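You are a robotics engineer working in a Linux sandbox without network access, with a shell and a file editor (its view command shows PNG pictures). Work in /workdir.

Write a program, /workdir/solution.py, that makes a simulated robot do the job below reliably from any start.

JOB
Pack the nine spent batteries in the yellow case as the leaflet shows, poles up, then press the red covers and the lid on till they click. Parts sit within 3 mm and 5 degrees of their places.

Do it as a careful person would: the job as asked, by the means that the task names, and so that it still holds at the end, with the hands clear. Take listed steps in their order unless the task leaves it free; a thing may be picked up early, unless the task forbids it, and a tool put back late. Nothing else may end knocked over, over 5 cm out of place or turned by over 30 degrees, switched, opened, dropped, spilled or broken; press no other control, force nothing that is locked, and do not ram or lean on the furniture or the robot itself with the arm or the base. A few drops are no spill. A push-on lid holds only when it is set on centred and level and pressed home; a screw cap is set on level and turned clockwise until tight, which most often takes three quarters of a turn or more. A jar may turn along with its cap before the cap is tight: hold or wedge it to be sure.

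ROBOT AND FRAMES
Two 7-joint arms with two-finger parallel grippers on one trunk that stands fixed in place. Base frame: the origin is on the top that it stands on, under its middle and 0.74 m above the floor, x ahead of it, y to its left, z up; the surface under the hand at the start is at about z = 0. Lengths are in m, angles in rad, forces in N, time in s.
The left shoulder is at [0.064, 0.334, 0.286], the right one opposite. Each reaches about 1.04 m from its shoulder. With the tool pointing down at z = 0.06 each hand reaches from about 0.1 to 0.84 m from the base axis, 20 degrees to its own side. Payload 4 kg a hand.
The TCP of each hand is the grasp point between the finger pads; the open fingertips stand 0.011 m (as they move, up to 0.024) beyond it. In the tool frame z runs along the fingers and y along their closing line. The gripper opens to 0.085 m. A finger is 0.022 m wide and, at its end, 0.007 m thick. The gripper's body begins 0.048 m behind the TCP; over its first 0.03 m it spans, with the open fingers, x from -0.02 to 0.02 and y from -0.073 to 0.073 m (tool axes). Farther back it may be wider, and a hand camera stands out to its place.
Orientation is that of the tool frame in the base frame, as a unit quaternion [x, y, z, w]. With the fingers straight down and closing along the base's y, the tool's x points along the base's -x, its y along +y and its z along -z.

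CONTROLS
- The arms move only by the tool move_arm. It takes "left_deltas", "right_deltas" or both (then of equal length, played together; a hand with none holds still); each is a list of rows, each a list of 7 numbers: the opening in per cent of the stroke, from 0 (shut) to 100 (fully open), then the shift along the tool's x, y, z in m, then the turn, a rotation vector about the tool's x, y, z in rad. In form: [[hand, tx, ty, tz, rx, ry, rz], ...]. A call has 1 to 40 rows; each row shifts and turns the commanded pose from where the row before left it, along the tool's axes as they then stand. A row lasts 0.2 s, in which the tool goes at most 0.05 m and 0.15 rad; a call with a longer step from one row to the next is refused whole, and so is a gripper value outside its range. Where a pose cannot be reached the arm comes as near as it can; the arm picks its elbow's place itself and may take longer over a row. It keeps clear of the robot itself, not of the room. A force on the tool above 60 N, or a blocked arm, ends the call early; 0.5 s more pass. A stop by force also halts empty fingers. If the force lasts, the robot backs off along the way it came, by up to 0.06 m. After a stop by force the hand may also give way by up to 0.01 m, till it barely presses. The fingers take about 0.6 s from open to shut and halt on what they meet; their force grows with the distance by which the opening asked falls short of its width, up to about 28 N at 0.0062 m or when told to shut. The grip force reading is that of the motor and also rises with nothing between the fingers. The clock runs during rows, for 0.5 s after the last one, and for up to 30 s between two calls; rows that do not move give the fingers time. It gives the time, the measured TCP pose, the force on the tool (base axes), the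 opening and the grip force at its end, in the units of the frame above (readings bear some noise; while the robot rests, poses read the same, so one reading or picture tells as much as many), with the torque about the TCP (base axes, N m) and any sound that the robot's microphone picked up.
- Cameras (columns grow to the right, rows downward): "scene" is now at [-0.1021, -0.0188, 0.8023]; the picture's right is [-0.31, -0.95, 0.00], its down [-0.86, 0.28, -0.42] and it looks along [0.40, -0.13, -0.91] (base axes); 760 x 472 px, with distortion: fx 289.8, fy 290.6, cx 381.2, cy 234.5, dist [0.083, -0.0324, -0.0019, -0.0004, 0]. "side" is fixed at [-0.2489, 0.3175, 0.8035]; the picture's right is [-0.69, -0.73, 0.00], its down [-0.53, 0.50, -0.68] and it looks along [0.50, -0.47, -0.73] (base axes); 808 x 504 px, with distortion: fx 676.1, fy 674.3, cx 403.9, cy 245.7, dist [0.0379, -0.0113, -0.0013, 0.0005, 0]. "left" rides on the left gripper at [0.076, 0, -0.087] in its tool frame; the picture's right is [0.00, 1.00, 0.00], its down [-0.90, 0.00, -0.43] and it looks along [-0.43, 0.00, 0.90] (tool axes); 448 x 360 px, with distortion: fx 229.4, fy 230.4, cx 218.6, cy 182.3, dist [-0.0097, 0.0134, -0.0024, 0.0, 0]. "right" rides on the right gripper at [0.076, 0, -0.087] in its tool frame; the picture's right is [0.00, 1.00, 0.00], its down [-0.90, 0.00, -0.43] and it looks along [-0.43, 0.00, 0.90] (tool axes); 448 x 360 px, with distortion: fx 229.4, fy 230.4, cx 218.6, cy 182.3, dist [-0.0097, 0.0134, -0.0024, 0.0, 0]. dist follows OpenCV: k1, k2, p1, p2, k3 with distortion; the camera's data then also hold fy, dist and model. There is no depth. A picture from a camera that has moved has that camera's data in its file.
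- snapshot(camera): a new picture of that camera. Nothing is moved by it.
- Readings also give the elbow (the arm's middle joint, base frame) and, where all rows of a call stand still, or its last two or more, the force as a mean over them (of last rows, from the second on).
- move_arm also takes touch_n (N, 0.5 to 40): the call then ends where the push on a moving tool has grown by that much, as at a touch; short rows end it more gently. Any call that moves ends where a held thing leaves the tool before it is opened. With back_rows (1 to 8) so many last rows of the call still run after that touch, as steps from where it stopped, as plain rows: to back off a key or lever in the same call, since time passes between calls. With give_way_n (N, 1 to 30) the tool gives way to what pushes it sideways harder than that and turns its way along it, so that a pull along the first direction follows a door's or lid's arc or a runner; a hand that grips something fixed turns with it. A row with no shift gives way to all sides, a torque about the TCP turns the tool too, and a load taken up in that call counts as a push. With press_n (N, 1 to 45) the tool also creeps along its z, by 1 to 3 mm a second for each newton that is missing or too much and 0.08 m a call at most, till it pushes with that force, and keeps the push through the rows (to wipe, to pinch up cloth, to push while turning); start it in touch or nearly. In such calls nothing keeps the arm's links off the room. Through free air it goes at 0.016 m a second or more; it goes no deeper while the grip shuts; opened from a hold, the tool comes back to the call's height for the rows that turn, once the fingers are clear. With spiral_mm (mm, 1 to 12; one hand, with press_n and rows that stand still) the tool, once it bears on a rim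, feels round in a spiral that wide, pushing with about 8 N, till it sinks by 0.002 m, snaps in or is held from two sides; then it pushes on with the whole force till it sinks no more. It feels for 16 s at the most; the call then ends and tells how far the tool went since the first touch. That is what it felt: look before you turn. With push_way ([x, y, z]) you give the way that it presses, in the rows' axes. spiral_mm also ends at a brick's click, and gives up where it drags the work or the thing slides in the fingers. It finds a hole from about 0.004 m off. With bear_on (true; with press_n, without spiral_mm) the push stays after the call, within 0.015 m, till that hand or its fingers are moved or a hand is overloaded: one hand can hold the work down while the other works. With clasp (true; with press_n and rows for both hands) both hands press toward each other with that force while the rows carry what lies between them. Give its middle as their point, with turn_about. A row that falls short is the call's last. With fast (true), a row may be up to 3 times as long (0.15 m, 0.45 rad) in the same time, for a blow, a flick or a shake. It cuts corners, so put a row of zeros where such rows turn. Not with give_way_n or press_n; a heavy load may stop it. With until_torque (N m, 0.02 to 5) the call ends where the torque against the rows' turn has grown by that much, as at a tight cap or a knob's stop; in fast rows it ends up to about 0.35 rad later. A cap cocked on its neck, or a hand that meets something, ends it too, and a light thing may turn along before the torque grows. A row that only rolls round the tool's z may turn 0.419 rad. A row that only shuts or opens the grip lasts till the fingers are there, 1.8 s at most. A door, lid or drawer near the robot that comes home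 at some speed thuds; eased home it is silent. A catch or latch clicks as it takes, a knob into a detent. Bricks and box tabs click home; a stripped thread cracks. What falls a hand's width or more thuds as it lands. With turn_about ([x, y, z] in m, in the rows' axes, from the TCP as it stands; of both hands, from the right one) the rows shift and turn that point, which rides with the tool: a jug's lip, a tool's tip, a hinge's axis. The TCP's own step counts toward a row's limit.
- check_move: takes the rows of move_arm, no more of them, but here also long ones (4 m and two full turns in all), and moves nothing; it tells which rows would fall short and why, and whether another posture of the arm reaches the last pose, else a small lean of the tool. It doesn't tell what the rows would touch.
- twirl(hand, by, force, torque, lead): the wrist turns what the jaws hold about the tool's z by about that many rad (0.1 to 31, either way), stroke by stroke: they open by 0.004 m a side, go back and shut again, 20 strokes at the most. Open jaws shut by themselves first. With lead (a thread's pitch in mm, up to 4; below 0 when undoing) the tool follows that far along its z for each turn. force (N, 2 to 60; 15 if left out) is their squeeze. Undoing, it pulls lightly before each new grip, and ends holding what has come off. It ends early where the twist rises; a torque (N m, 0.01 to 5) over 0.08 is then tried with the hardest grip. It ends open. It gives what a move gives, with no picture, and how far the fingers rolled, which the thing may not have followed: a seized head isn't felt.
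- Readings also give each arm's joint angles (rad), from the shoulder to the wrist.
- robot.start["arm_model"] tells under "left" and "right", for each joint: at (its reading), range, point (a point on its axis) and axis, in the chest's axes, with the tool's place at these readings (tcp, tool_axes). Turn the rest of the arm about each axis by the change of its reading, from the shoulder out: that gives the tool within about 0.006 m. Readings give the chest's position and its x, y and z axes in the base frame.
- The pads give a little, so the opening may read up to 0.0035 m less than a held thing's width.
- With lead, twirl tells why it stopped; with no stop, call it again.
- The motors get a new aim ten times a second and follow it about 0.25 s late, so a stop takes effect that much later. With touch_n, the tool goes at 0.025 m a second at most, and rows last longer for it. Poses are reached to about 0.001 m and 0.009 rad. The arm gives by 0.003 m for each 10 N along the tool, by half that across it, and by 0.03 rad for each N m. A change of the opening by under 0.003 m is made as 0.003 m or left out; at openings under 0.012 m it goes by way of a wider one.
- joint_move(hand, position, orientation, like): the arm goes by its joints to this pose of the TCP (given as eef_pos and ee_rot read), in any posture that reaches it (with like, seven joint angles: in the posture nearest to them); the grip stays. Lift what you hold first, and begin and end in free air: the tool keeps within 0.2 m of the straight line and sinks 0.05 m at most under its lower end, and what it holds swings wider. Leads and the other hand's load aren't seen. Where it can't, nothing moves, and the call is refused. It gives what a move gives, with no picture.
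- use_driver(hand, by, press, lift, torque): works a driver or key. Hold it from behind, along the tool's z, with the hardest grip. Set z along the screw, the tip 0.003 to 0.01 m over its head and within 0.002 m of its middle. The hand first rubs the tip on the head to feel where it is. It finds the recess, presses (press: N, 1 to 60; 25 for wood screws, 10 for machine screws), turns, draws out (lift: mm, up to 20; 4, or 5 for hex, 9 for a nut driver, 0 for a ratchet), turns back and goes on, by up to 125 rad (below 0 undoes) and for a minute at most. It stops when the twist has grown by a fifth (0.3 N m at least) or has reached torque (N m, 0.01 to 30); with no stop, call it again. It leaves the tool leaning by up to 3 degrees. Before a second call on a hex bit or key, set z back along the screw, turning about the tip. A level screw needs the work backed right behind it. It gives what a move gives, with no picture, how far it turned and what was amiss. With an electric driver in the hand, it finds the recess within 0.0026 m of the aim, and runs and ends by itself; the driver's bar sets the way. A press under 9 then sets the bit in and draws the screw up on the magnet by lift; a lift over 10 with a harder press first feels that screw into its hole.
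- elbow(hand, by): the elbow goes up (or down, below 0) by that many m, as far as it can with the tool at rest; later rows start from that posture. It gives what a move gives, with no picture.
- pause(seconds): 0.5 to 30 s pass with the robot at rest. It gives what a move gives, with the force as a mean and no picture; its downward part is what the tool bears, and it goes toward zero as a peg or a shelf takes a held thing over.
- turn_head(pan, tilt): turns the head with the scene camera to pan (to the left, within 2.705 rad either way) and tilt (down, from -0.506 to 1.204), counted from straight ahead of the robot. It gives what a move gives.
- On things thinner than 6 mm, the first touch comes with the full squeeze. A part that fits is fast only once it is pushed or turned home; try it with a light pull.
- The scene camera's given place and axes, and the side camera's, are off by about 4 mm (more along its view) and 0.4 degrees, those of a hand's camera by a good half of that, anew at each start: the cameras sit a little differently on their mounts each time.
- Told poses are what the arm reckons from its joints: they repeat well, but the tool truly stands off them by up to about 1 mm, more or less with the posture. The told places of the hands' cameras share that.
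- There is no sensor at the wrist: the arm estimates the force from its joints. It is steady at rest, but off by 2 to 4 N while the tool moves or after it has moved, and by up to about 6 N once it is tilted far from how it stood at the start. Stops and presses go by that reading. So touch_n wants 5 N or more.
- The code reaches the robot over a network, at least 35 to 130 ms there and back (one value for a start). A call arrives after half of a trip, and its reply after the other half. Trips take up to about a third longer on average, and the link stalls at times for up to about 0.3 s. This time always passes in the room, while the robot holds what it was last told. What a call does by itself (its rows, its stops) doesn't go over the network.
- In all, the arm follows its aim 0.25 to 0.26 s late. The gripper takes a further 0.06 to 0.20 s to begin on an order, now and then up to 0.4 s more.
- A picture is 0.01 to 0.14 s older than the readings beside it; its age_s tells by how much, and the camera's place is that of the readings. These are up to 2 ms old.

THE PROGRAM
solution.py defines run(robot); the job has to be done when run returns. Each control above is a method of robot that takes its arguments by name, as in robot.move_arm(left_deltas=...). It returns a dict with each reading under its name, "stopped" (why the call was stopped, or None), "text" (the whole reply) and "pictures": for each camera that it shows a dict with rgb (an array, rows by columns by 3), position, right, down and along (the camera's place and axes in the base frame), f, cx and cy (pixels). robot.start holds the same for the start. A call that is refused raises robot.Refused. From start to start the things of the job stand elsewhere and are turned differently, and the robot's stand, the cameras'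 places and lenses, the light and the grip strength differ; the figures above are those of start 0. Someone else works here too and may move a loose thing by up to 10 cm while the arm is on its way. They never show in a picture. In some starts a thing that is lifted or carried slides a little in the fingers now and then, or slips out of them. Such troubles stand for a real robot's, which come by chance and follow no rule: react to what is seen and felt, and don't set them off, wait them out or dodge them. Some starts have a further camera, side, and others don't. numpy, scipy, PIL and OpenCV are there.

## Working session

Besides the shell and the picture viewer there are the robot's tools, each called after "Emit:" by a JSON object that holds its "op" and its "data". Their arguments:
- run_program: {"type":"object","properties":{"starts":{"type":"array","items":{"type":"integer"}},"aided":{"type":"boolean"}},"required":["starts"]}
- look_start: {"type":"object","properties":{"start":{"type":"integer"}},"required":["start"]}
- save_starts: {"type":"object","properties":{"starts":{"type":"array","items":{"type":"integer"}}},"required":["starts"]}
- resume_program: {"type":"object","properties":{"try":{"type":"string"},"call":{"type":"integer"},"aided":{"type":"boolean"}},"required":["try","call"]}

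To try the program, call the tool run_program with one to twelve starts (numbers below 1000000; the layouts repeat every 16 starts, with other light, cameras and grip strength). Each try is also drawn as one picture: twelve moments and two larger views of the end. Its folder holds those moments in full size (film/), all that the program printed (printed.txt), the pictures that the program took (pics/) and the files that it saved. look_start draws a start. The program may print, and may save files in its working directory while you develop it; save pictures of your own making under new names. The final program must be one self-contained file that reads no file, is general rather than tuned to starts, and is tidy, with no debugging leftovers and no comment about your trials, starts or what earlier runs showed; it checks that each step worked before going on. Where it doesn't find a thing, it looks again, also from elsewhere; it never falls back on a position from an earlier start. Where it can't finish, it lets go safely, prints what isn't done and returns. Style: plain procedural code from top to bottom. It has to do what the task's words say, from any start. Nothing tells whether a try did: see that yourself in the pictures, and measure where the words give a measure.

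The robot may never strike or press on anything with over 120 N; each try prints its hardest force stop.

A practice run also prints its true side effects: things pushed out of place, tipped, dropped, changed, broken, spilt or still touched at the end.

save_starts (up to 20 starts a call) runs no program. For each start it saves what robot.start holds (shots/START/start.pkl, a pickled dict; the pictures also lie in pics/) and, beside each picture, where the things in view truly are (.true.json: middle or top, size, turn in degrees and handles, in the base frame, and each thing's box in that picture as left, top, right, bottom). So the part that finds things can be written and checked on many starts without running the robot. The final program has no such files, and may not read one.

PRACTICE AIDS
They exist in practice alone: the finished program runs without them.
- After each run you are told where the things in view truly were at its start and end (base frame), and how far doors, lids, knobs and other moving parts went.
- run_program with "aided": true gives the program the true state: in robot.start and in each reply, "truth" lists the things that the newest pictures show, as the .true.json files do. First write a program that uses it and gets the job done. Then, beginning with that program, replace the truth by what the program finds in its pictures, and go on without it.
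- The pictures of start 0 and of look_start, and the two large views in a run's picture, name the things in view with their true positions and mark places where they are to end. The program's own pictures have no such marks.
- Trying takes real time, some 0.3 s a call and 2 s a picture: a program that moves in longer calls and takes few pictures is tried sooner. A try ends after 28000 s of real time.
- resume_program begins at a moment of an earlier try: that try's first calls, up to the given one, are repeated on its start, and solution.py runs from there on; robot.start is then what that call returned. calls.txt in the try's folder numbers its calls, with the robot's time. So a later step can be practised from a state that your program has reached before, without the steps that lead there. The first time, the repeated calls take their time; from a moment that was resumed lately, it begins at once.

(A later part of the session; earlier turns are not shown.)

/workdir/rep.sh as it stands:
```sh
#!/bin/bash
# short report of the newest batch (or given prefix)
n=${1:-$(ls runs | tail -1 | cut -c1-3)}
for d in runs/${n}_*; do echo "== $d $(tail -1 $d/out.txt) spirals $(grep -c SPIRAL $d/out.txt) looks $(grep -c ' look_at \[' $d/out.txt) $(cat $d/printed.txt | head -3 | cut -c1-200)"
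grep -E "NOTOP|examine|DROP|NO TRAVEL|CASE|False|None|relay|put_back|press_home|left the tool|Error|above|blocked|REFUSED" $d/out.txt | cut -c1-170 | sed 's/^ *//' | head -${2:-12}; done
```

Emit:
{"op": "run_program", "data": {"starts": [0,12,8,11,14,15], "aided": true}}

```text
start 0: the program ran to its end; ended at 1261 s after 711 calls; force stops 0; side effects: none; picture: runs/020_start0/film.png
truly, at the start (base frame, m): battery case middle [0.234, -0.097, 0.017], turned -86.0 degrees; large round battery middle [0.11, 0.103, 0.031], turned -165.0 degrees; large round battery middle [0.218, 0.164, 0.031], turned -66.0 degrees; large round battery middle [0.324, 0.18, 0.031], turned -179.0 degrees; medium round battery middle [0.395, 0.075, 0.025], turned -170.0 degrees; medium round battery middle [0.439, 0.169, 0.025], turned 140.0 degrees; block battery middle [0.119, -0.191, 0.024], turned -102.0 degrees; block battery middle [0.34, -0.417, 0.024], turned 126.0 degrees; block battery middle [0.214, -0.335, 0.024], turned -127.0 degrees; block battery middle [0.351, -0.35, 0.024], turned 132.0 degrees; pole cover middle [0.39, -0.257, 0.007], turned 70.0 degrees; pole cover middle [0.05, -0.241, 0.007], turned 112.0 degrees; pole cover middle [0.327, -0.258, 0.007], turned -14.0 degrees; pole cover middle [0.284, -0.311, 0.007], turned 80.0 degrees; battery case lid middle [0.389, -0.095, 0.043], turned -94.0 degrees; battery leaflet middle [0.577, -0.105, 0.133], turned -90.0 degrees
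truly, at the end (base frame, m): battery case middle [0.233, -0.097, 0.017], turned -86.0 degrees; large round battery middle [0.254, -0.008, 0.039], turned -176.0 degrees; large round battery middle [0.257, -0.054, 0.039], turned -47.0 degrees; large round battery middle [0.261, -0.1, 0.039], turned 140.0 degrees; medium round battery middle [0.267, -0.185, 0.033], turned 133.0 degrees; medium round battery middle [0.264, -0.145, 0.033], turned 55.0 degrees; block battery middle [0.198, -0.071, 0.032], turned -86.0 degrees; block battery middle [0.202, -0.128, 0.032], turned 94.0 degrees; block battery middle [0.205, -0.183, 0.032], turned -86.0 degrees; block battery middle [0.193, -0.016, 0.032], turned -86.0 degrees; pole cover middle [0.202, -0.128, 0.053], turned 94.0 degrees; pole cover middle [0.205, -0.183, 0.053], turned 94.0 degrees; pole cover middle [0.193, -0.016, 0.053], turned -86.0 degrees; pole cover middle [0.198, -0.071, 0.053], turned 94.0 degrees; battery case lid middle [0.233, -0.097, 0.059], turned -86.0 degrees

start 12: the program ran to its end; ended at 2451 s after 1370 calls; force stops 0; side effects: none; picture: runs/020_start12/film.png
truly, at the start (base frame, m): battery case middle [0.25, -0.283, 0.017], turned -91.0 degrees; large round battery middle [0.44, -0.023, 0.031], turned -95.0 degrees; large round battery middle [0.355, -0.064, 0.031], turned 59.0 degrees; large round battery middle [0.125, -0.178, 0.031], turned 137.0 degrees; medium round battery middle [0.264, -0.087, 0.025], turned -24.0 degrees; medium round battery middle [0.383, -0.123, 0.025], turned -126.0 degrees; block battery middle [0.23, -0.563, 0.024], turned -57.0 degrees; block battery middle [0.218, -0.516, 0.024], turned -88.0 degrees; block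 battery middle [0.444, -0.49, 0.024], turned 12.0 degrees; block battery middle [0.36, -0.611, 0.024], turned -120.0 degrees; pole cover middle [0.079, -0.505, 0.007], turned 128.0 degrees; pole cover middle [0.141, -0.28, 0.007], turned 169.0 degrees; pole cover middle [0.262, -0.468, 0.007], turned 164.0 degrees; pole cover middle [0.384, -0.538, 0.007], turned -42.0 degrees; battery case lid middle [0.392, -0.295, 0.043], turned -88.0 degrees; drag weight middle [0.368, 0.04, 0.006], turned -90.0 degrees
truly, at the end (base frame, m): battery case middle [0.247, -0.282, 0.017], turned -92.0 degrees; large round battery middle [0.277, -0.196, 0.039], turned -102.0 degrees; large round battery middle [0.274, -0.289, 0.039], turned 20.0 degrees; large round battery middle [0.275, -0.243, 0.039], turned 143.0 degrees; medium round battery middle [0.272, -0.373, 0.033], turned -26.0 degrees; medium round battery middle [0.273, -0.333, 0.033], turned -127.0 degrees; block battery middle [0.212, -0.309, 0.032], turned 89.0 degrees; block battery middle [0.211, -0.366, 0.032], turned -92.0 degrees; block battery middle [0.216, -0.197, 0.032], turned 88.0 degrees; block battery middle [0.214, -0.253, 0.032], turned -92.0 degrees; pole cover middle [0.212, -0.309, 0.053], turned -91.0 degrees; pole cover middle [0.211, -0.366, 0.053], turned 88.0 degrees; pole cover middle [0.214, -0.253, 0.053], turned -92.0 degrees; pole cover middle [0.216, -0.197, 0.053], turned 88.0 degrees; battery case lid middle [0.247, -0.282, 0.059], turned -92.0 degrees

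start 8: the program ran to its end; ended at 1030 s after 612 calls; force stops 0; side effects: none; picture: runs/020_start8/film.png
truly, at the start (base frame, m): battery case middle [0.251, -0.073, 0.017], turned -89.0 degrees; large round battery middle [0.365, 0.118, 0.031], turned 81.0 degrees; large round battery middle [0.123, 0.029, 0.031], turned -116.0 degrees; large round battery middle [0.305, 0.175, 0.031], turned 75.0 degrees; medium round battery middle [0.299, 0.086, 0.025], turned -14.0 degrees; medium round battery middle [0.484, 0.156, 0.025], turned 30.0 degrees; block battery middle [0.079, -0.087, 0.024], turned -73.0 degrees; block battery middle [0.215, -0.347, 0.024], turned 95.0 degrees; block battery middle [0.379, -0.304, 0.024], turned -67.0 degrees; block battery middle [0.12, -0.201, 0.024], turned -19.0 degrees; pole cover middle [0.293, -0.396, 0.007], turned -30.0 degrees; pole cover middle [0.235, -0.24, 0.007], turned 129.0 degrees; pole cover middle [0.434, -0.289, 0.007], turned 78.0 degrees; pole cover middle [0.07, -0.179, 0.007], turned -165.0 degrees; battery case lid middle [0.393, -0.105, 0.043], turned -90.0 degrees; battery leaflet middle [0.577, -0.105, 0.133], turned -90.0 degrees
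truly, at the end (base frame, m): battery case middle [0.251, -0.075, 0.017], turned -89.0 degrees; large round battery middle [0.278, -0.08, 0.039], turned -95.0 degrees; large round battery middle [0.277, 0.013, 0.039], turned -159.0 degrees; large round battery middle [0.277, -0.033, 0.039], turned -4.0 degrees; medium round battery middle [0.279, -0.124, 0.033], turned -43.0 degrees; medium round battery middle [0.279, -0.164, 0.033], turned 0.0 degrees; block battery middle [0.217, -0.048, 0.032], turned -89.0 degrees; block battery middle [0.219, -0.159, 0.032], turned 90.0 degrees; block battery middle [0.216, 0.008, 0.032], turned -89.0 degrees; block battery middle [0.218, -0.103, 0.032], turned -89.0 degrees; pole cover middle [0.219, -0.159, 0.053], turned -90.0 degrees; pole cover middle [0.217, -0.048, 0.053], turned 90.0 degrees; pole cover middle [0.216, 0.008, 0.053], turned 91.0 degrees; pole cover middle [0.218, -0.103, 0.053], turned -89.0 degrees; battery case lid middle [0.251, -0.075, 0.059], turned -89.0 degrees

start 11: the program ran to its end; ended at 1181 s after 680 calls; force stops 0; side effects: none; picture: runs/020_start11/film.png
truly, at the start (base frame, m): battery case middle [0.234, -0.079, 0.017], turned -85.0 degrees; large round battery middle [0.08, -0.136, 0.031], turned 99.0 degrees; large round battery middle [0.371, 0.13, 0.031], turned -126.0 degrees; large round battery middle [0.152, 0.152, 0.031], turned 80.0 degrees; medium round battery middle [0.43, 0.106, 0.025], turned -162.0 degrees; medium round battery middle [0.264, 0.087, 0.025], turned 3.0 degrees; block battery middle [0.168, -0.252, 0.024], turned 25.0 degrees; block battery middle [0.242, -0.262, 0.024], turned 106.0 degrees; block battery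 middle [0.33, -0.352, 0.024], turned -117.0 degrees; block battery middle [0.194, -0.347, 0.024], turned -71.0 degrees; pole cover middle [0.239, -0.325, 0.007], turned 0.0 degrees; pole cover middle [0.434, -0.38, 0.007], turned -11.0 degrees; pole cover middle [0.347, -0.421, 0.007], turned -70.0 degrees; pole cover middle [0.393, -0.309, 0.007], turned -57.0 degrees; battery case lid middle [0.393, -0.105, 0.043], turned -90.0 degrees; battery leaflet middle [0.577, -0.105, 0.133], turned -90.0 degrees
truly, at the end (base frame, m): battery case middle [0.234, -0.079, 0.017], turned -85.0 degrees; large round battery middle [0.261, -0.083, 0.039], turned 133.0 degrees; large round battery middle [0.253, 0.011, 0.039], turned -91.0 degrees; large round battery middle [0.257, -0.035, 0.039], turned 91.0 degrees; medium round battery middle [0.269, -0.167, 0.033], turned 142.0 degrees; medium round battery middle [0.266, -0.127, 0.033], turned 8.0 degrees; block battery middle [0.208, -0.166, 0.032], turned 95.0 degrees; block battery middle [0.193, 0.002, 0.032], turned 95.0 degrees; block battery middle [0.198, -0.054, 0.032], turned -85.0 degrees; block battery middle [0.203, -0.11, 0.032], turned 95.0 degrees; pole cover middle [0.203, -0.11, 0.053], turned -85.0 degrees; pole cover middle [0.193, 0.002, 0.053], turned 95.0 degrees; pole cover middle [0.208, -0.166, 0.053], turned -85.0 degrees; pole cover middle [0.198, -0.054, 0.053], turned -85.0 degrees; battery case lid middle [0.234, -0.079, 0.059], turned -85.0 degrees

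start 14: the program ran to its end; ended at 832 s after 500 calls; force stops 0; side effects: none; picture: runs/020_start14/film.png
truly, at the start (base frame, m): battery case middle [0.211, -0.131, 0.017], turned -95.0 degrees; large round battery middle [0.45, 0.121, 0.031], turned -32.0 degrees; large round battery middle [0.237, 0.054, 0.031], turned -60.0 degrees; large round battery middle [0.349, 0.156, 0.031], turned 80.0 degrees; medium round battery middle [0.192, 0.126, 0.025], turned -30.0 degrees; medium round battery middle [0.275, 0.11, 0.025], turned 153.0 degrees; block battery middle [0.378, -0.338, 0.024], turned -124.0 degrees; block battery middle [0.317, -0.258, 0.024], turned 53.0 degrees; block battery middle [0.415, -0.281, 0.024], turned -81.0 degrees; block battery middle [0.174, -0.401, 0.024], turned 23.0 degrees; pole cover middle [0.324, -0.313, 0.007], turned 149.0 degrees; pole cover middle [0.213, -0.31, 0.007], turned 150.0 degrees; pole cover middle [0.365, -0.39, 0.007], turned -141.0 degrees; pole cover middle [0.099, -0.181, 0.007], turned 178.0 degrees; battery case lid middle [0.367, -0.077, 0.043], turned -93.0 degrees; battery leaflet middle [0.572, -0.137, 0.133], turned -89.0 degrees
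truly, at the end (base frame, m): battery case middle [0.211, -0.131, 0.017], turned -95.0 degrees; large round battery middle [0.241, -0.093, 0.039], turned -96.0 degrees; large round battery middle [0.245, -0.046, 0.039], turned -80.0 degrees; large round battery middle [0.238, -0.14, 0.039], turned 2.0 degrees; medium round battery middle [0.231, -0.223, 0.033], turned 41.0 degrees; medium round battery middle [0.234, -0.183, 0.033], turned 89.0 degrees; block battery middle [0.18, -0.101, 0.032], turned -94.0 degrees; block battery middle [0.175, -0.157, 0.032], turned 86.0 degrees; block battery middle [0.184, -0.044, 0.032], turned -95.0 degrees; block battery middle [0.17, -0.212, 0.032], turned 85.0 degrees; pole cover middle [0.184, -0.044, 0.053], turned 85.0 degrees; pole cover middle [0.175, -0.157, 0.053], turned 86.0 degrees; pole cover middle [0.17, -0.212, 0.053], turned 85.0 degrees; pole cover middle [0.18, -0.101, 0.053], turned -94.0 degrees; battery case lid middle [0.211, -0.131, 0.059], turned -95.0 degrees

start 15: the program ran to its end; ended at 1164 s after 653 calls; force stops 0; side effects: none; picture: runs/020_start15/film.png
truly, at the start (base frame, m): battery case middle [0.288, -0.255, 0.017], turned -90.0 degrees; large round battery middle [0.464, -0.124, 0.031], turned 108.0 degrees; large round battery middle [0.335, 0.01, 0.031], turned -172.0 degrees; large round battery middle [0.322, -0.052, 0.031], turned 5.0 degrees; medium round battery middle [0.112, -0.153, 0.025], turned -128.0 degrees; medium round battery middle [0.154, -0.069, 0.025], turned 19.0 degrees; block battery middle [0.086, -0.232, 0.024], turned 158.0 degrees; block battery middle [0.318, -0.506, 0.024], turned -19.0 degrees; block battery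 middle [0.341, -0.453, 0.024], turned -145.0 degrees; pole cover middle [0.15, -0.368, 0.007], turned 103.0 degrees; pole cover middle [0.43, -0.546, 0.007], turned 120.0 degrees; pole cover middle [0.479, -0.488, 0.007], turned -126.0 degrees; pole cover middle [0.262, -0.446, 0.007], turned 36.0 degrees; battery case lid middle [0.442, -0.312, 0.043], turned -88.0 degrees; battery leaflet middle [0.623, -0.247, 0.133], turned -91.0 degrees; drag weight middle [0.418, 0.09, 0.006], turned -90.0 degrees
truly, at the end (base frame, m): battery case middle [0.288, -0.255, 0.017], turned -90.0 degrees; large round battery middle [0.315, -0.214, 0.039], turned 108.0 degrees; large round battery middle [0.316, -0.167, 0.039], turned 157.0 degrees; large round battery middle [0.381, -0.059, 0.016], turned 131.0 degrees; medium round battery middle [0.112, -0.153, 0.025], turned -128.0 degrees; medium round battery middle [0.154, -0.069, 0.025], turned 19.0 degrees; block battery middle [0.086, -0.232, 0.024], turned 158.0 degrees; block battery middle [0.318, -0.506, 0.024], turned -19.0 degrees; block battery middle [0.341, -0.453, 0.024], turned -145.0 degrees; pole cover middle [0.15, -0.368, 0.007], turned 103.0 degrees; pole cover middle [0.43, -0.546, 0.007], turned 120.0 degrees; pole cover middle [0.479, -0.488, 0.007], turned -126.0 degrees; pole cover middle [0.262, -0.446, 0.007], turned 36.0 degrees; battery case lid middle [0.451, -0.269, 0.043], turned -88.0 degrees
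Not done: there is no room to set a large cell down. Still to be put in: 1 large cell, 2 medium cell, 4 block, 4 cover, 1 lid
```

```bash
cd /workdir && sed -i 's/| cut -c1-170 | sed .s\/^ \*\/\/. |/| sed "s\/  *\/ \/g; s\/^ \/\/; s\/\\.\\([] ]\\)\/\\1\/g" | grep -v "take -> None" | cut -c1-130 |/' rep.sh; for s in 0 12 15; do d=runs/020_start$s; echo == $s; grep -E "NOTOP|examine|DROP|NO TRAVEL|False|None|relay|put_back|press_home|left the tool|Error|above|blocked|REFUSED|search_afresh" $d/out.txt | sed 's/  */ /g; s/^ //; s/\.\([] ]\)/\1/g; s/ err.*tilt/ t/; s/examine/ex/' | grep -v "take -> None" | cut -c1-90 | head -64; done
```

```text
== 0
look_at -> None
look_at -> None
DROP block -0.31 [ 0.349 -0.351 0.148]
ex pic63 block[ 335 -364 24]up1 m0.47 -> block[ 335 -364 24]up1 m0.46 t0 yaw0
DROP block -0.55 [ 0.226 -0.316 0.15 ]
ex pic82 block[ 231 -307 13]up0 m0.29 -> block[ 230 -308 13]up0 m0.45 t90 yaw35
DROP block -0.2 [ 0.311 -0.38 0.15 ]
ex pic91 block[ 347 -425 13]up0 m0.39 -> block[ 343 -427 13]up0 m0.41 t90 yaw0
relay block[ 343 -427 13]up0 # 350 cpu 32
# 364 joint_move l [ 335.1 -367.8 129.6] F [0.8, 0.6, 1.2] w 0.0 stopped (left hand): the 
NO TRAVEL left [ 1.257 1.018 -0.005 0.827 0.195 1.014 2.562] [ 0.925 0.522 -0.076 1.88 0.3
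ex pic100 block[ 333 -377 13]up0 m0.39 -> block[ 334 -378 13]up0 m0.42 t90 yaw-54
relay block[ 334 -378 13]up0 # 390 cpu 39
ex pic106 block[390 159 12]up-0 m0.43 -> block[389 160 13]up0 m0.32 t90 yaw-1
relay block[389 160 13]up0 # 420 cpu 43
ex pic112 block[400 169 23]up1 m0.52 -> block[396 169 22]up1 m0.48 t0 yaw-1
relay block[ 231 -308 13]up0 # 469 cpu 48
relay block[ 231 -308 13]up0 # 469 cpu 61
relay block[ 231 -308 13]up0 # 469 cpu 74
ex pic123 block[ 100 -161 13]up-0 m0.26 -> block[ 100 -161 13]up0 m0.29 t90 yaw0
relay block[ 100 -161 13]up0 # 496 cpu 80
# 509 move_arm l [350.2 130 56.4] F [0.0, 0.3, -0.4] w 0.0 stopped in row 5 (left hand): t
# 511 move_arm l [350.3 130 94.6] F [1.1, 2.1, -1.1] w 0.0 stopped in row 2 (left hand): t
ex pic132 block[353 129 13]up0 m0.28 -> block[351 129 13]up0 m0.36 t90 yaw-0
relay block[351 129 13]up0 # 531 cpu 87
ex pic138 block[180 129 24]up1 m0.50 -> block[182 129 24]up1 m0.45 t0 yaw-0
relay cover[ 48 -242 6]up1 # 640 cpu 91
ex pic164 cover[ 100 -221 6]up1 m0.61 -> cover[ 99 -219 6]up1 m0.53 t0 yaw1
CASE False [0 0 0]
== 12
look_at -> None
# 78 move_arm l [ 126.1 -177.6 149.7] F [0.3, 0.9, 0.5] w 0.0 stopped in row 5 (left hand)
ex pic30 large cell[ 133 -229 16]up0 m0.21 -> large cell[ 135 -228 16]up0 m0.31 t90
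DROP large cell -0.51 [ 0.439 -0.022 0.149]
ex pic39 large cell[448 -52 30]up1 m0.47 -> large cell[448 -52 30]up1 m0.36 t0
DROP large cell -0.32 [ 0.355 -0.063 0.15 ]
ex pic48 large cell[341 -64 30]up1 m0.31 -> large cell[341 -64 30]up1 m0.45 t0
close_in -> False
ex pic52 large cell[341 -64 30]up1 m0.45 -> large cell[340 -65 30]up1 m0.41 t0
close_in -> False
ex pic61 large cell[339 -64 30]up1 m0.35 -> large cell[342 -64 30]up1 m0.47 t0
close_in -> False
ex pic65 large cell[342 -64 30]up1 m0.47 -> large cell[342 -64 30]up1 m0.49 t0
relay large cell[ 135 -228 16]up0 # 242 cpu 24
ex pic71 large cell[420 -1 16]up-0 m0.29 -> large cell[419 -3 16]up0 m0.44 t90
relay large cell[419 -3 16]up0 # 271 cpu 26
relay large cell[419 -3 16]up0 # 271 cpu 42
relay large cell[419 -3 16]up0 # 271 cpu 58
DROP large cell -0.32 [ 0.419 -0.003 0.121]
ex pic80 large cell[436 11 16]up0 m0.41 -> large cell[436 13 16]up0 m0.49 t90
relay large cell[436 13 16]up0 # 309 cpu 61
ex pic86 large cell[440 -41 16]up0 m0.33 -> large cell[439 -37 16]up0 m0.51 t91
relay large cell[439 -37 16]up0 # 335 cpu 65
ex pic92 large cell[190 -31 16]up0 m0.69 -> large cell[188 -27 16]up0 m0.46 t91
relay large cell[188 -27 16]up0 # 361 cpu 68
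relay large cell[188 -27 16]up0 # 361 cpu 85
relay large cell[188 -27 16]up0 # 361 cpu 103
REFUSED joint_move it found no way there; nothing moved
REFUSED joint_move it found no way there; nothing moved
ex pic98 large cell[270 -21 16]up0 m0.53 -> large cell[271 -21 16]up0 m0.40 t90
relay large cell[271 -21 16]up0 # 391 cpu 107
ex pic104 large cell[200 -21 16]up0 m0.70 -> large cell[201 -20 16]up0 m0.45 t90
relay large cell[201 -20 16]up0 # 417 cpu 110
# 428 joint_move r [208.8 -20.9 118.8] F [-0.3, -0.4, 1.9] w 0.0 stopped (right hand): the
NO TRAVEL right [ 0.483 0.532 -0.873 2.096 0.592 0.775 -1.183] [ 0.648 0.601 -0.001 1.671 
ex pic113 large cell[202 -19 16]up0 m0.49 -> large cell[202 -20 16]up0 m0.45 t90
relay large cell[202 -20 16]up0 # 452 cpu 115
ex pic119 large cell[170 -81 30]up1 m0.63 -> large cell[173 -79 30]up1 m0.39 t0
relay large cell[340 -66 30]up1 # 497 cpu 127
ex pic130 large cell[410 -11 30]up1 m0.40 -> large cell[409 -11 30]up1 m0.42 t0
relay large cell[409 -11 30]up1 # 523 cpu 130
ex pic136 large cell[340 -31 30]up1 m0.41 -> large cell[340 -30 30]up1 m0.38 t0
relay large cell[340 -30 30]up1 # 549 cpu 133
ex pic142 large cell[410 -31 30]up1 m0.51 -> large cell[410 -30 30]up1 m0.42 t0
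relay large cell[410 -30 30]up1 # 577 cpu 135
ex pic148 large cell[320 -21 30]up1 m0.37 -> large cell[321 -19 30]up1 m0.46 t0
relay large cell[321 -19 30]up1 # 603 cpu 138
ex pic154 large cell[400 -31 30]up1 m0.46 -> large cell[401 -28 30]up1 m0.47 t0
relay large cell[401 -28 30]up1 # 629 cpu 140
ex pic160 large cell[340 -31 30]up1 m0.46 -> large cell[340 -27 30]up1 m0.42 t0
relay large cell[340 -27 30]up1 # 655 cpu 142
ex pic166 large cell[400 -21 30]up1 m0.36 -> large cell[400 -19 30]up1 m0.44 t0
relay large cell[400 -19 30]up1 # 681 cpu 145
ex pic172 large cell[330 -21 30]up1 m0.37 -> large cell[329 -19 30]up1 m0.47 t0
relay large cell[329 -19 30]up1 # 709 cpu 147
ex pic178 large cell[410 -31 30]up1 m0.39 -> large cell[409 -32 30]up1 m0.36 t0
relay large cell[409 -32 30]up1 # 736 cpu 150
ex pic184 large cell[340 -31 30]up1 m0.42 -> large cell[339 -30 30]up1 m0.38 t0
relay large cell[339 -30 30]up1 # 762 cpu 154
ex pic190 large cell[430 19 30]up1 m0.36 -> large cell[430 20 30]up1 m0.40 t0
relay large cell[430 20 30]up1 # 788 cpu 156
close_in -> False
ex pic194 large cell[430 20 30]up1 m0.40 -> large cell[430 20 30]up1 m0.37 t0
close_in -> False
== 15
look_at -> None
look_at -> None
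look_at -> None
DROP large cell -0.23 [ 0.322 -0.052 0.149]
ex pic37 large cell[272 -90 16]up0 m0.38 -> large cell[273 -92 16]up0 m0.40 t90
search_afresh large cell # 121 cpu 12
look_at -> None
look_at -> None
relay large cell[273 -91 16]up0 # 193 cpu 18
ex pic65 large cell[340 -51 16]up-0 m0.36 -> large cell[341 -48 16]up0 m0.43 t90
relay large cell[341 -48 16]up0 # 219 cpu 21
relay large cell[341 -48 16]up0 # 219 cpu 35
relay large cell[341 -48 16]up0 # 219 cpu 48
ex pic71 large cell[-50 179 16]up0 m0.41 -> large cell[-48 179 16]up0 m0.31 t89
relay large cell[-48 179 16]up0 # 249 cpu 54
ex pic77 large cell[280 -41 16]up0 m0.47 -> large cell[280 -37 16]up0 m0.43 t89
relay large cell[280 -37 16]up0 # 280 cpu 57
ex pic83 large cell[350 -51 16]up0 m0.38 -> large cell[351 -52 16]up0 m0.42 t89
relay large cell[351 -52 16]up0 # 306 cpu 59
ex pic89 large cell[260 -51 16]up-0 m0.31 -> large cell[260 -48 16]up0 m0.48 t89
relay large cell[260 -48 16]up0 # 332 cpu 62
ex pic95 large cell[-50 179 16]up0 m0.29 -> large cell[-52 181 16]up0 m0.31 t89
relay large cell[-52 181 16]up0 # 362 cpu 66
ex pic101 large cell[280 -51 16]up0 m0.49 -> large cell[280 -48 16]up0 m0.42 t89
relay large cell[280 -48 16]up0 # 393 cpu 69
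ex pic107 large cell[230 -11 16]up0 m0.29 -> large cell[229 -8 16]up0 m0.40 t89
relay large cell[229 -8 16]up0 # 419 cpu 73
DROP large cell -0.21 [ 0.229 -0.009 0.116]
ex pic116 large cell[230 -10 16]up0 m0.44 -> large cell[230 -9 16]up0 m0.43 t90
search_afresh large cell # 457 cpu 76
ex pic135 large cell[ 464 -123 30]up1 m0.43 -> large cell[ 464 -124 30]up1 m0.53 t0
close_in -> False
relay large cell[230 -9 16]up0 # 546 cpu 83
DROP large cell -0.36 [0.155 0.02 0.122]
ex pic151 large cell[146 21 16]up0 m0.67 -> large cell[145 21 16]up0 m0.45 t90
relay large cell[145 21 16]up0 # 584 cpu 93
ex pic157 large cell[310 -51 16]up0 m0.42 -> large cell[311 -49 16]up0 m0.41 t90
relay large cell[311 -49 16]up0 # 610 cpu 96
REFUSED joint_move it found no way there; nothing moved
REFUSED joint_move it found no way there; nothing moved
REFUSED joint_move it found no way there; nothing moved
REFUSED joint_move it found no way there; nothing moved
REFUSED joint_move it found no way there; nothing moved
NO TRAVEL left [ 1.648 0.459 0.075 2.388 -1.607 -0.599 0.494] [ 0.325 0.9 0.083 1.46 -0.73
REFUSED joint_move it found no way there; nothing moved
REFUSED joint_move it found no way there; nothing moved
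REFUSED joint_move it found no way there; nothing moved
REFUSED joint_move it found no way there; nothing moved
REFUSED joint_move it found no way there; nothing moved
NO TRAVEL left [ 1.648 0.459 0.075 2.388 -1.607 -0.599 0.494] [ 0.325 0.901 0.083 1.46 -0.
REFUSED joint_move it found no way there; nothing moved
REFUSED joint_move it found no way there; nothing moved
REFUSED joint_move it found no way there; nothing moved
REFUSED joint_move it found no way there; nothing moved
REFUSED joint_move it found no way there; nothing moved
NO TRAVEL left [ 1.648 0.459 0.075 2.388 -1.607 -0.599 0.494] [ 0.575 1.173 -0.471 0.916 -
REFUSED joint_move it found no way there; nothing moved
REFUSED joint_move it found no way there; nothing moved
REFUSED joint_move it found no way there; nothing moved
REFUSED joint_move it found no way there; nothing moved
NO TRAVEL left [ 1.648 0.459 0.075 2.388 -1.607 -0.599 0.494] [ 1.264 1.184 0.459 0.843 -1
put_back left # 641 cpu 108
REFUSED joint_move it found no way there; nothing moved
```

```bash
cd /workdir && ls && wc -l src/*.py && cat build.py && cat src/head.py
```

```text
__pycache__
ba.py
build.py
col.py
crop.py
dbg.py
dev.py
drops.py
dv.py
e1.py
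e2.py
e3.py
e4.py
e5.py
e6.py
e7.py
e8.py
e9.py
ed.py
exp1.py
lib.py
offl.py
ov.py
pics
pt.py
rep.sh
runs
safe_v1.py
shots
show.py
slips.py
solution.py
spy.py
src
src_v1
start0
t1.py
t10.py
t11.py
t12.py
t13.py
t14.py
t15.py
t16.py
t17.py
t18.py
t19.py
t2.py
t3.py
t4.py
t5.py
t6.py
t7.py
t8.py
t9.py
tile.py
v
  264 src/find.py
   59 src/head.py
  338 src/job.py
  187 src/kin.py
  236 src/look.py
   66 src/motion.py
  245 src/plan.py
  283 src/sight.py
 1678 total
import sys
src='\n\n'.join(open(f'/workdir/src/{f}.py').read().strip('\n')+'\n' for f in('head','kin','plan','motion','sight','find','look','job'))
if 'dev' in sys.argv: src+='\n\n'+open('/workdir/spy.py').read()
for extra in sys.argv[2:]: src+='\n\n'+open(extra).read()
open('/workdir/solution.py','w').write(src); compile(src,'s','exec'); print(len(src.splitlines()),'lines')
from itertools import islice, product
from types import SimpleNamespace

import cv2
import numpy as np
from scipy.sparse.csgraph import dijkstra
from scipy.spatial import cKDTree
from scipy.spatial.transform import Rotation

HANDS = ('left', 'right')
STROKE = 0.085
SWIVELS = np.radians([0, -25, 25, -50, 50])
# Balls along an arm: between two joints, share of the way, the hinge they flank, how far off, radius.
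ARM_BALLS = [(1, 3, 0.0, 1, 0.025, 0.052), (1, 3, 0.17, 1, 0.027, 0.047), (1, 3, 0.33, 1, 0.012, 0.048), (1, 3, 0.5, 1, 0, 0.05),
             (1, 3, 0.67, 3, 0.012, 0.048), (1, 3, 0.83, 3, 0.027, 0.047), (1, 3, 1.0, 3, 0.025, 0.052),
             (3, 5, 0.22, 3, 0.027, 0.044), (3, 5, 0.44, 3, 0.012, 0.04), (3, 5, 0.64, 3, 0, 0.04), (3, 5, 0.82, 5, 0.018, 0.038),
             (3, 5, 1.0, 5, 0.02, 0.04), (5, 6, 0.3, 5, 0.018, 0.038), (5, 6, 0.56, 5, 0, 0.04), (5, 6, 0.8, 5, 0, 0.04)]

# Half sizes of the parts along their own axes; z points to the poles.
HALF = {'large cell': np.array([0.0165, 0.0165, 0.0305]), 'medium cell': np.array([0.013, 0.013, 0.025]),
        'block': np.array([0.013, 0.0085, 0.024]), 'cover': np.array([0.0155, 0.011, 0.0065]),
        'lid': np.array([0.1205, 0.0605, 0.0425]), 'case': np.array([0.1205, 0.0605, 0.0165])}
CELLS = ('large cell', 'medium cell')
# The places in the case, along its own x and y.
PLACES = {'large cell': [(-0.088, 0.027), (-0.041, 0.027), (0.006, 0.027)], 'medium cell': [(0.05, 0.027), (0.09, 0.027)],
          'block': [(x, -0.034) for x in (-0.084, -0.028, 0.028, 0.084)],
          'cover': [(x, -0.034) for x in (-0.084, -0.028, 0.028, 0.084)], 'lid': [(0.0, 0.0)]}
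# Height of a part's underside when it is home, and when it first meets what it goes into.
SEAT = {'large cell': 0.008, 'medium cell': 0.008, 'block': 0.008, 'cover': 0.047, 'lid': 0.016}
MOUTH = {'large cell': 0.0323, 'medium cell': 0.0323, 'block': 0.0323, 'cover': 0.056, 'lid': 0.0323}
# How high above an upright part's underside the fingertips end.
TIP_HEIGHT = {'large cell': 0.031, 'medium cell': 0.029, 'block': 0.029, 'cover': 0.0025, 'lid': 0.068}
CARRY_HEIGHT = 0.095
S = SimpleNamespace()
HANDLE_WIDTH = 0.016
PICK_SPARE = {'large cell': 0.018, 'medium cell': 0.018, 'block': 0.016, 'cover': 0.014, 'lid': 0.02}
RELEASE_SPARE = 0.009
# Grasps in the order in which they are tried: leans in degrees, offsets along the part, whether by the corners.
PACKING = [([0],), ([-12, 12],), ([-24, 24],)]
RIGHTING = [([-51, -45, -39, 39, 45, 51], [-0.012, -0.007, -0.003, 0, 0.003, 0.007, 0.012])]
SHIFTING = [([-26, -13, 0, 13, 26],), (np.linspace(-52, 52, 17), [-0.007, 0, 0.007]), (np.linspace(-52, 52, 9), [-0.006, 0, 0.006], True)]
PRESS = {'cover': 20, 'lid': 28}
# The colours by which a thing is first spotted, and about how high up it shows them.
SEED_COLOURS = {'large cell': ['blue'], 'medium cell': ['green'], 'block': ['spot', 'slate'], 'cover': ['red'], 'lid': ['yellow'], 'case': ['slate']}
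MARK_HEIGHT = {'large cell': 0.028, 'medium cell': 0.023, 'block': 0.04, 'cover': 0.008, 'lid': 0.078, 'case': 0.032}
# Leans of the tool for looking straight down and for looking from the side.
STEEP, OBLIQUE = (-0.1, 0.2), (0.3, 0.5)
SIGHT = 0.45
NEW_MATCH, KNOWN_MATCH, FAINT_MATCH = 0.3, 0.22, 0.17
WORK_ZONE = 0.45
LEAFLET_SLOPE = 0.94
PARKED = np.array([0, -0.15, 0, 0.8, 0, 1.4, 0.0])
UP = np.array([0.0, 0.0, 1.0])


class Unfinished(Exception):
    """The job cannot be carried on."""
```

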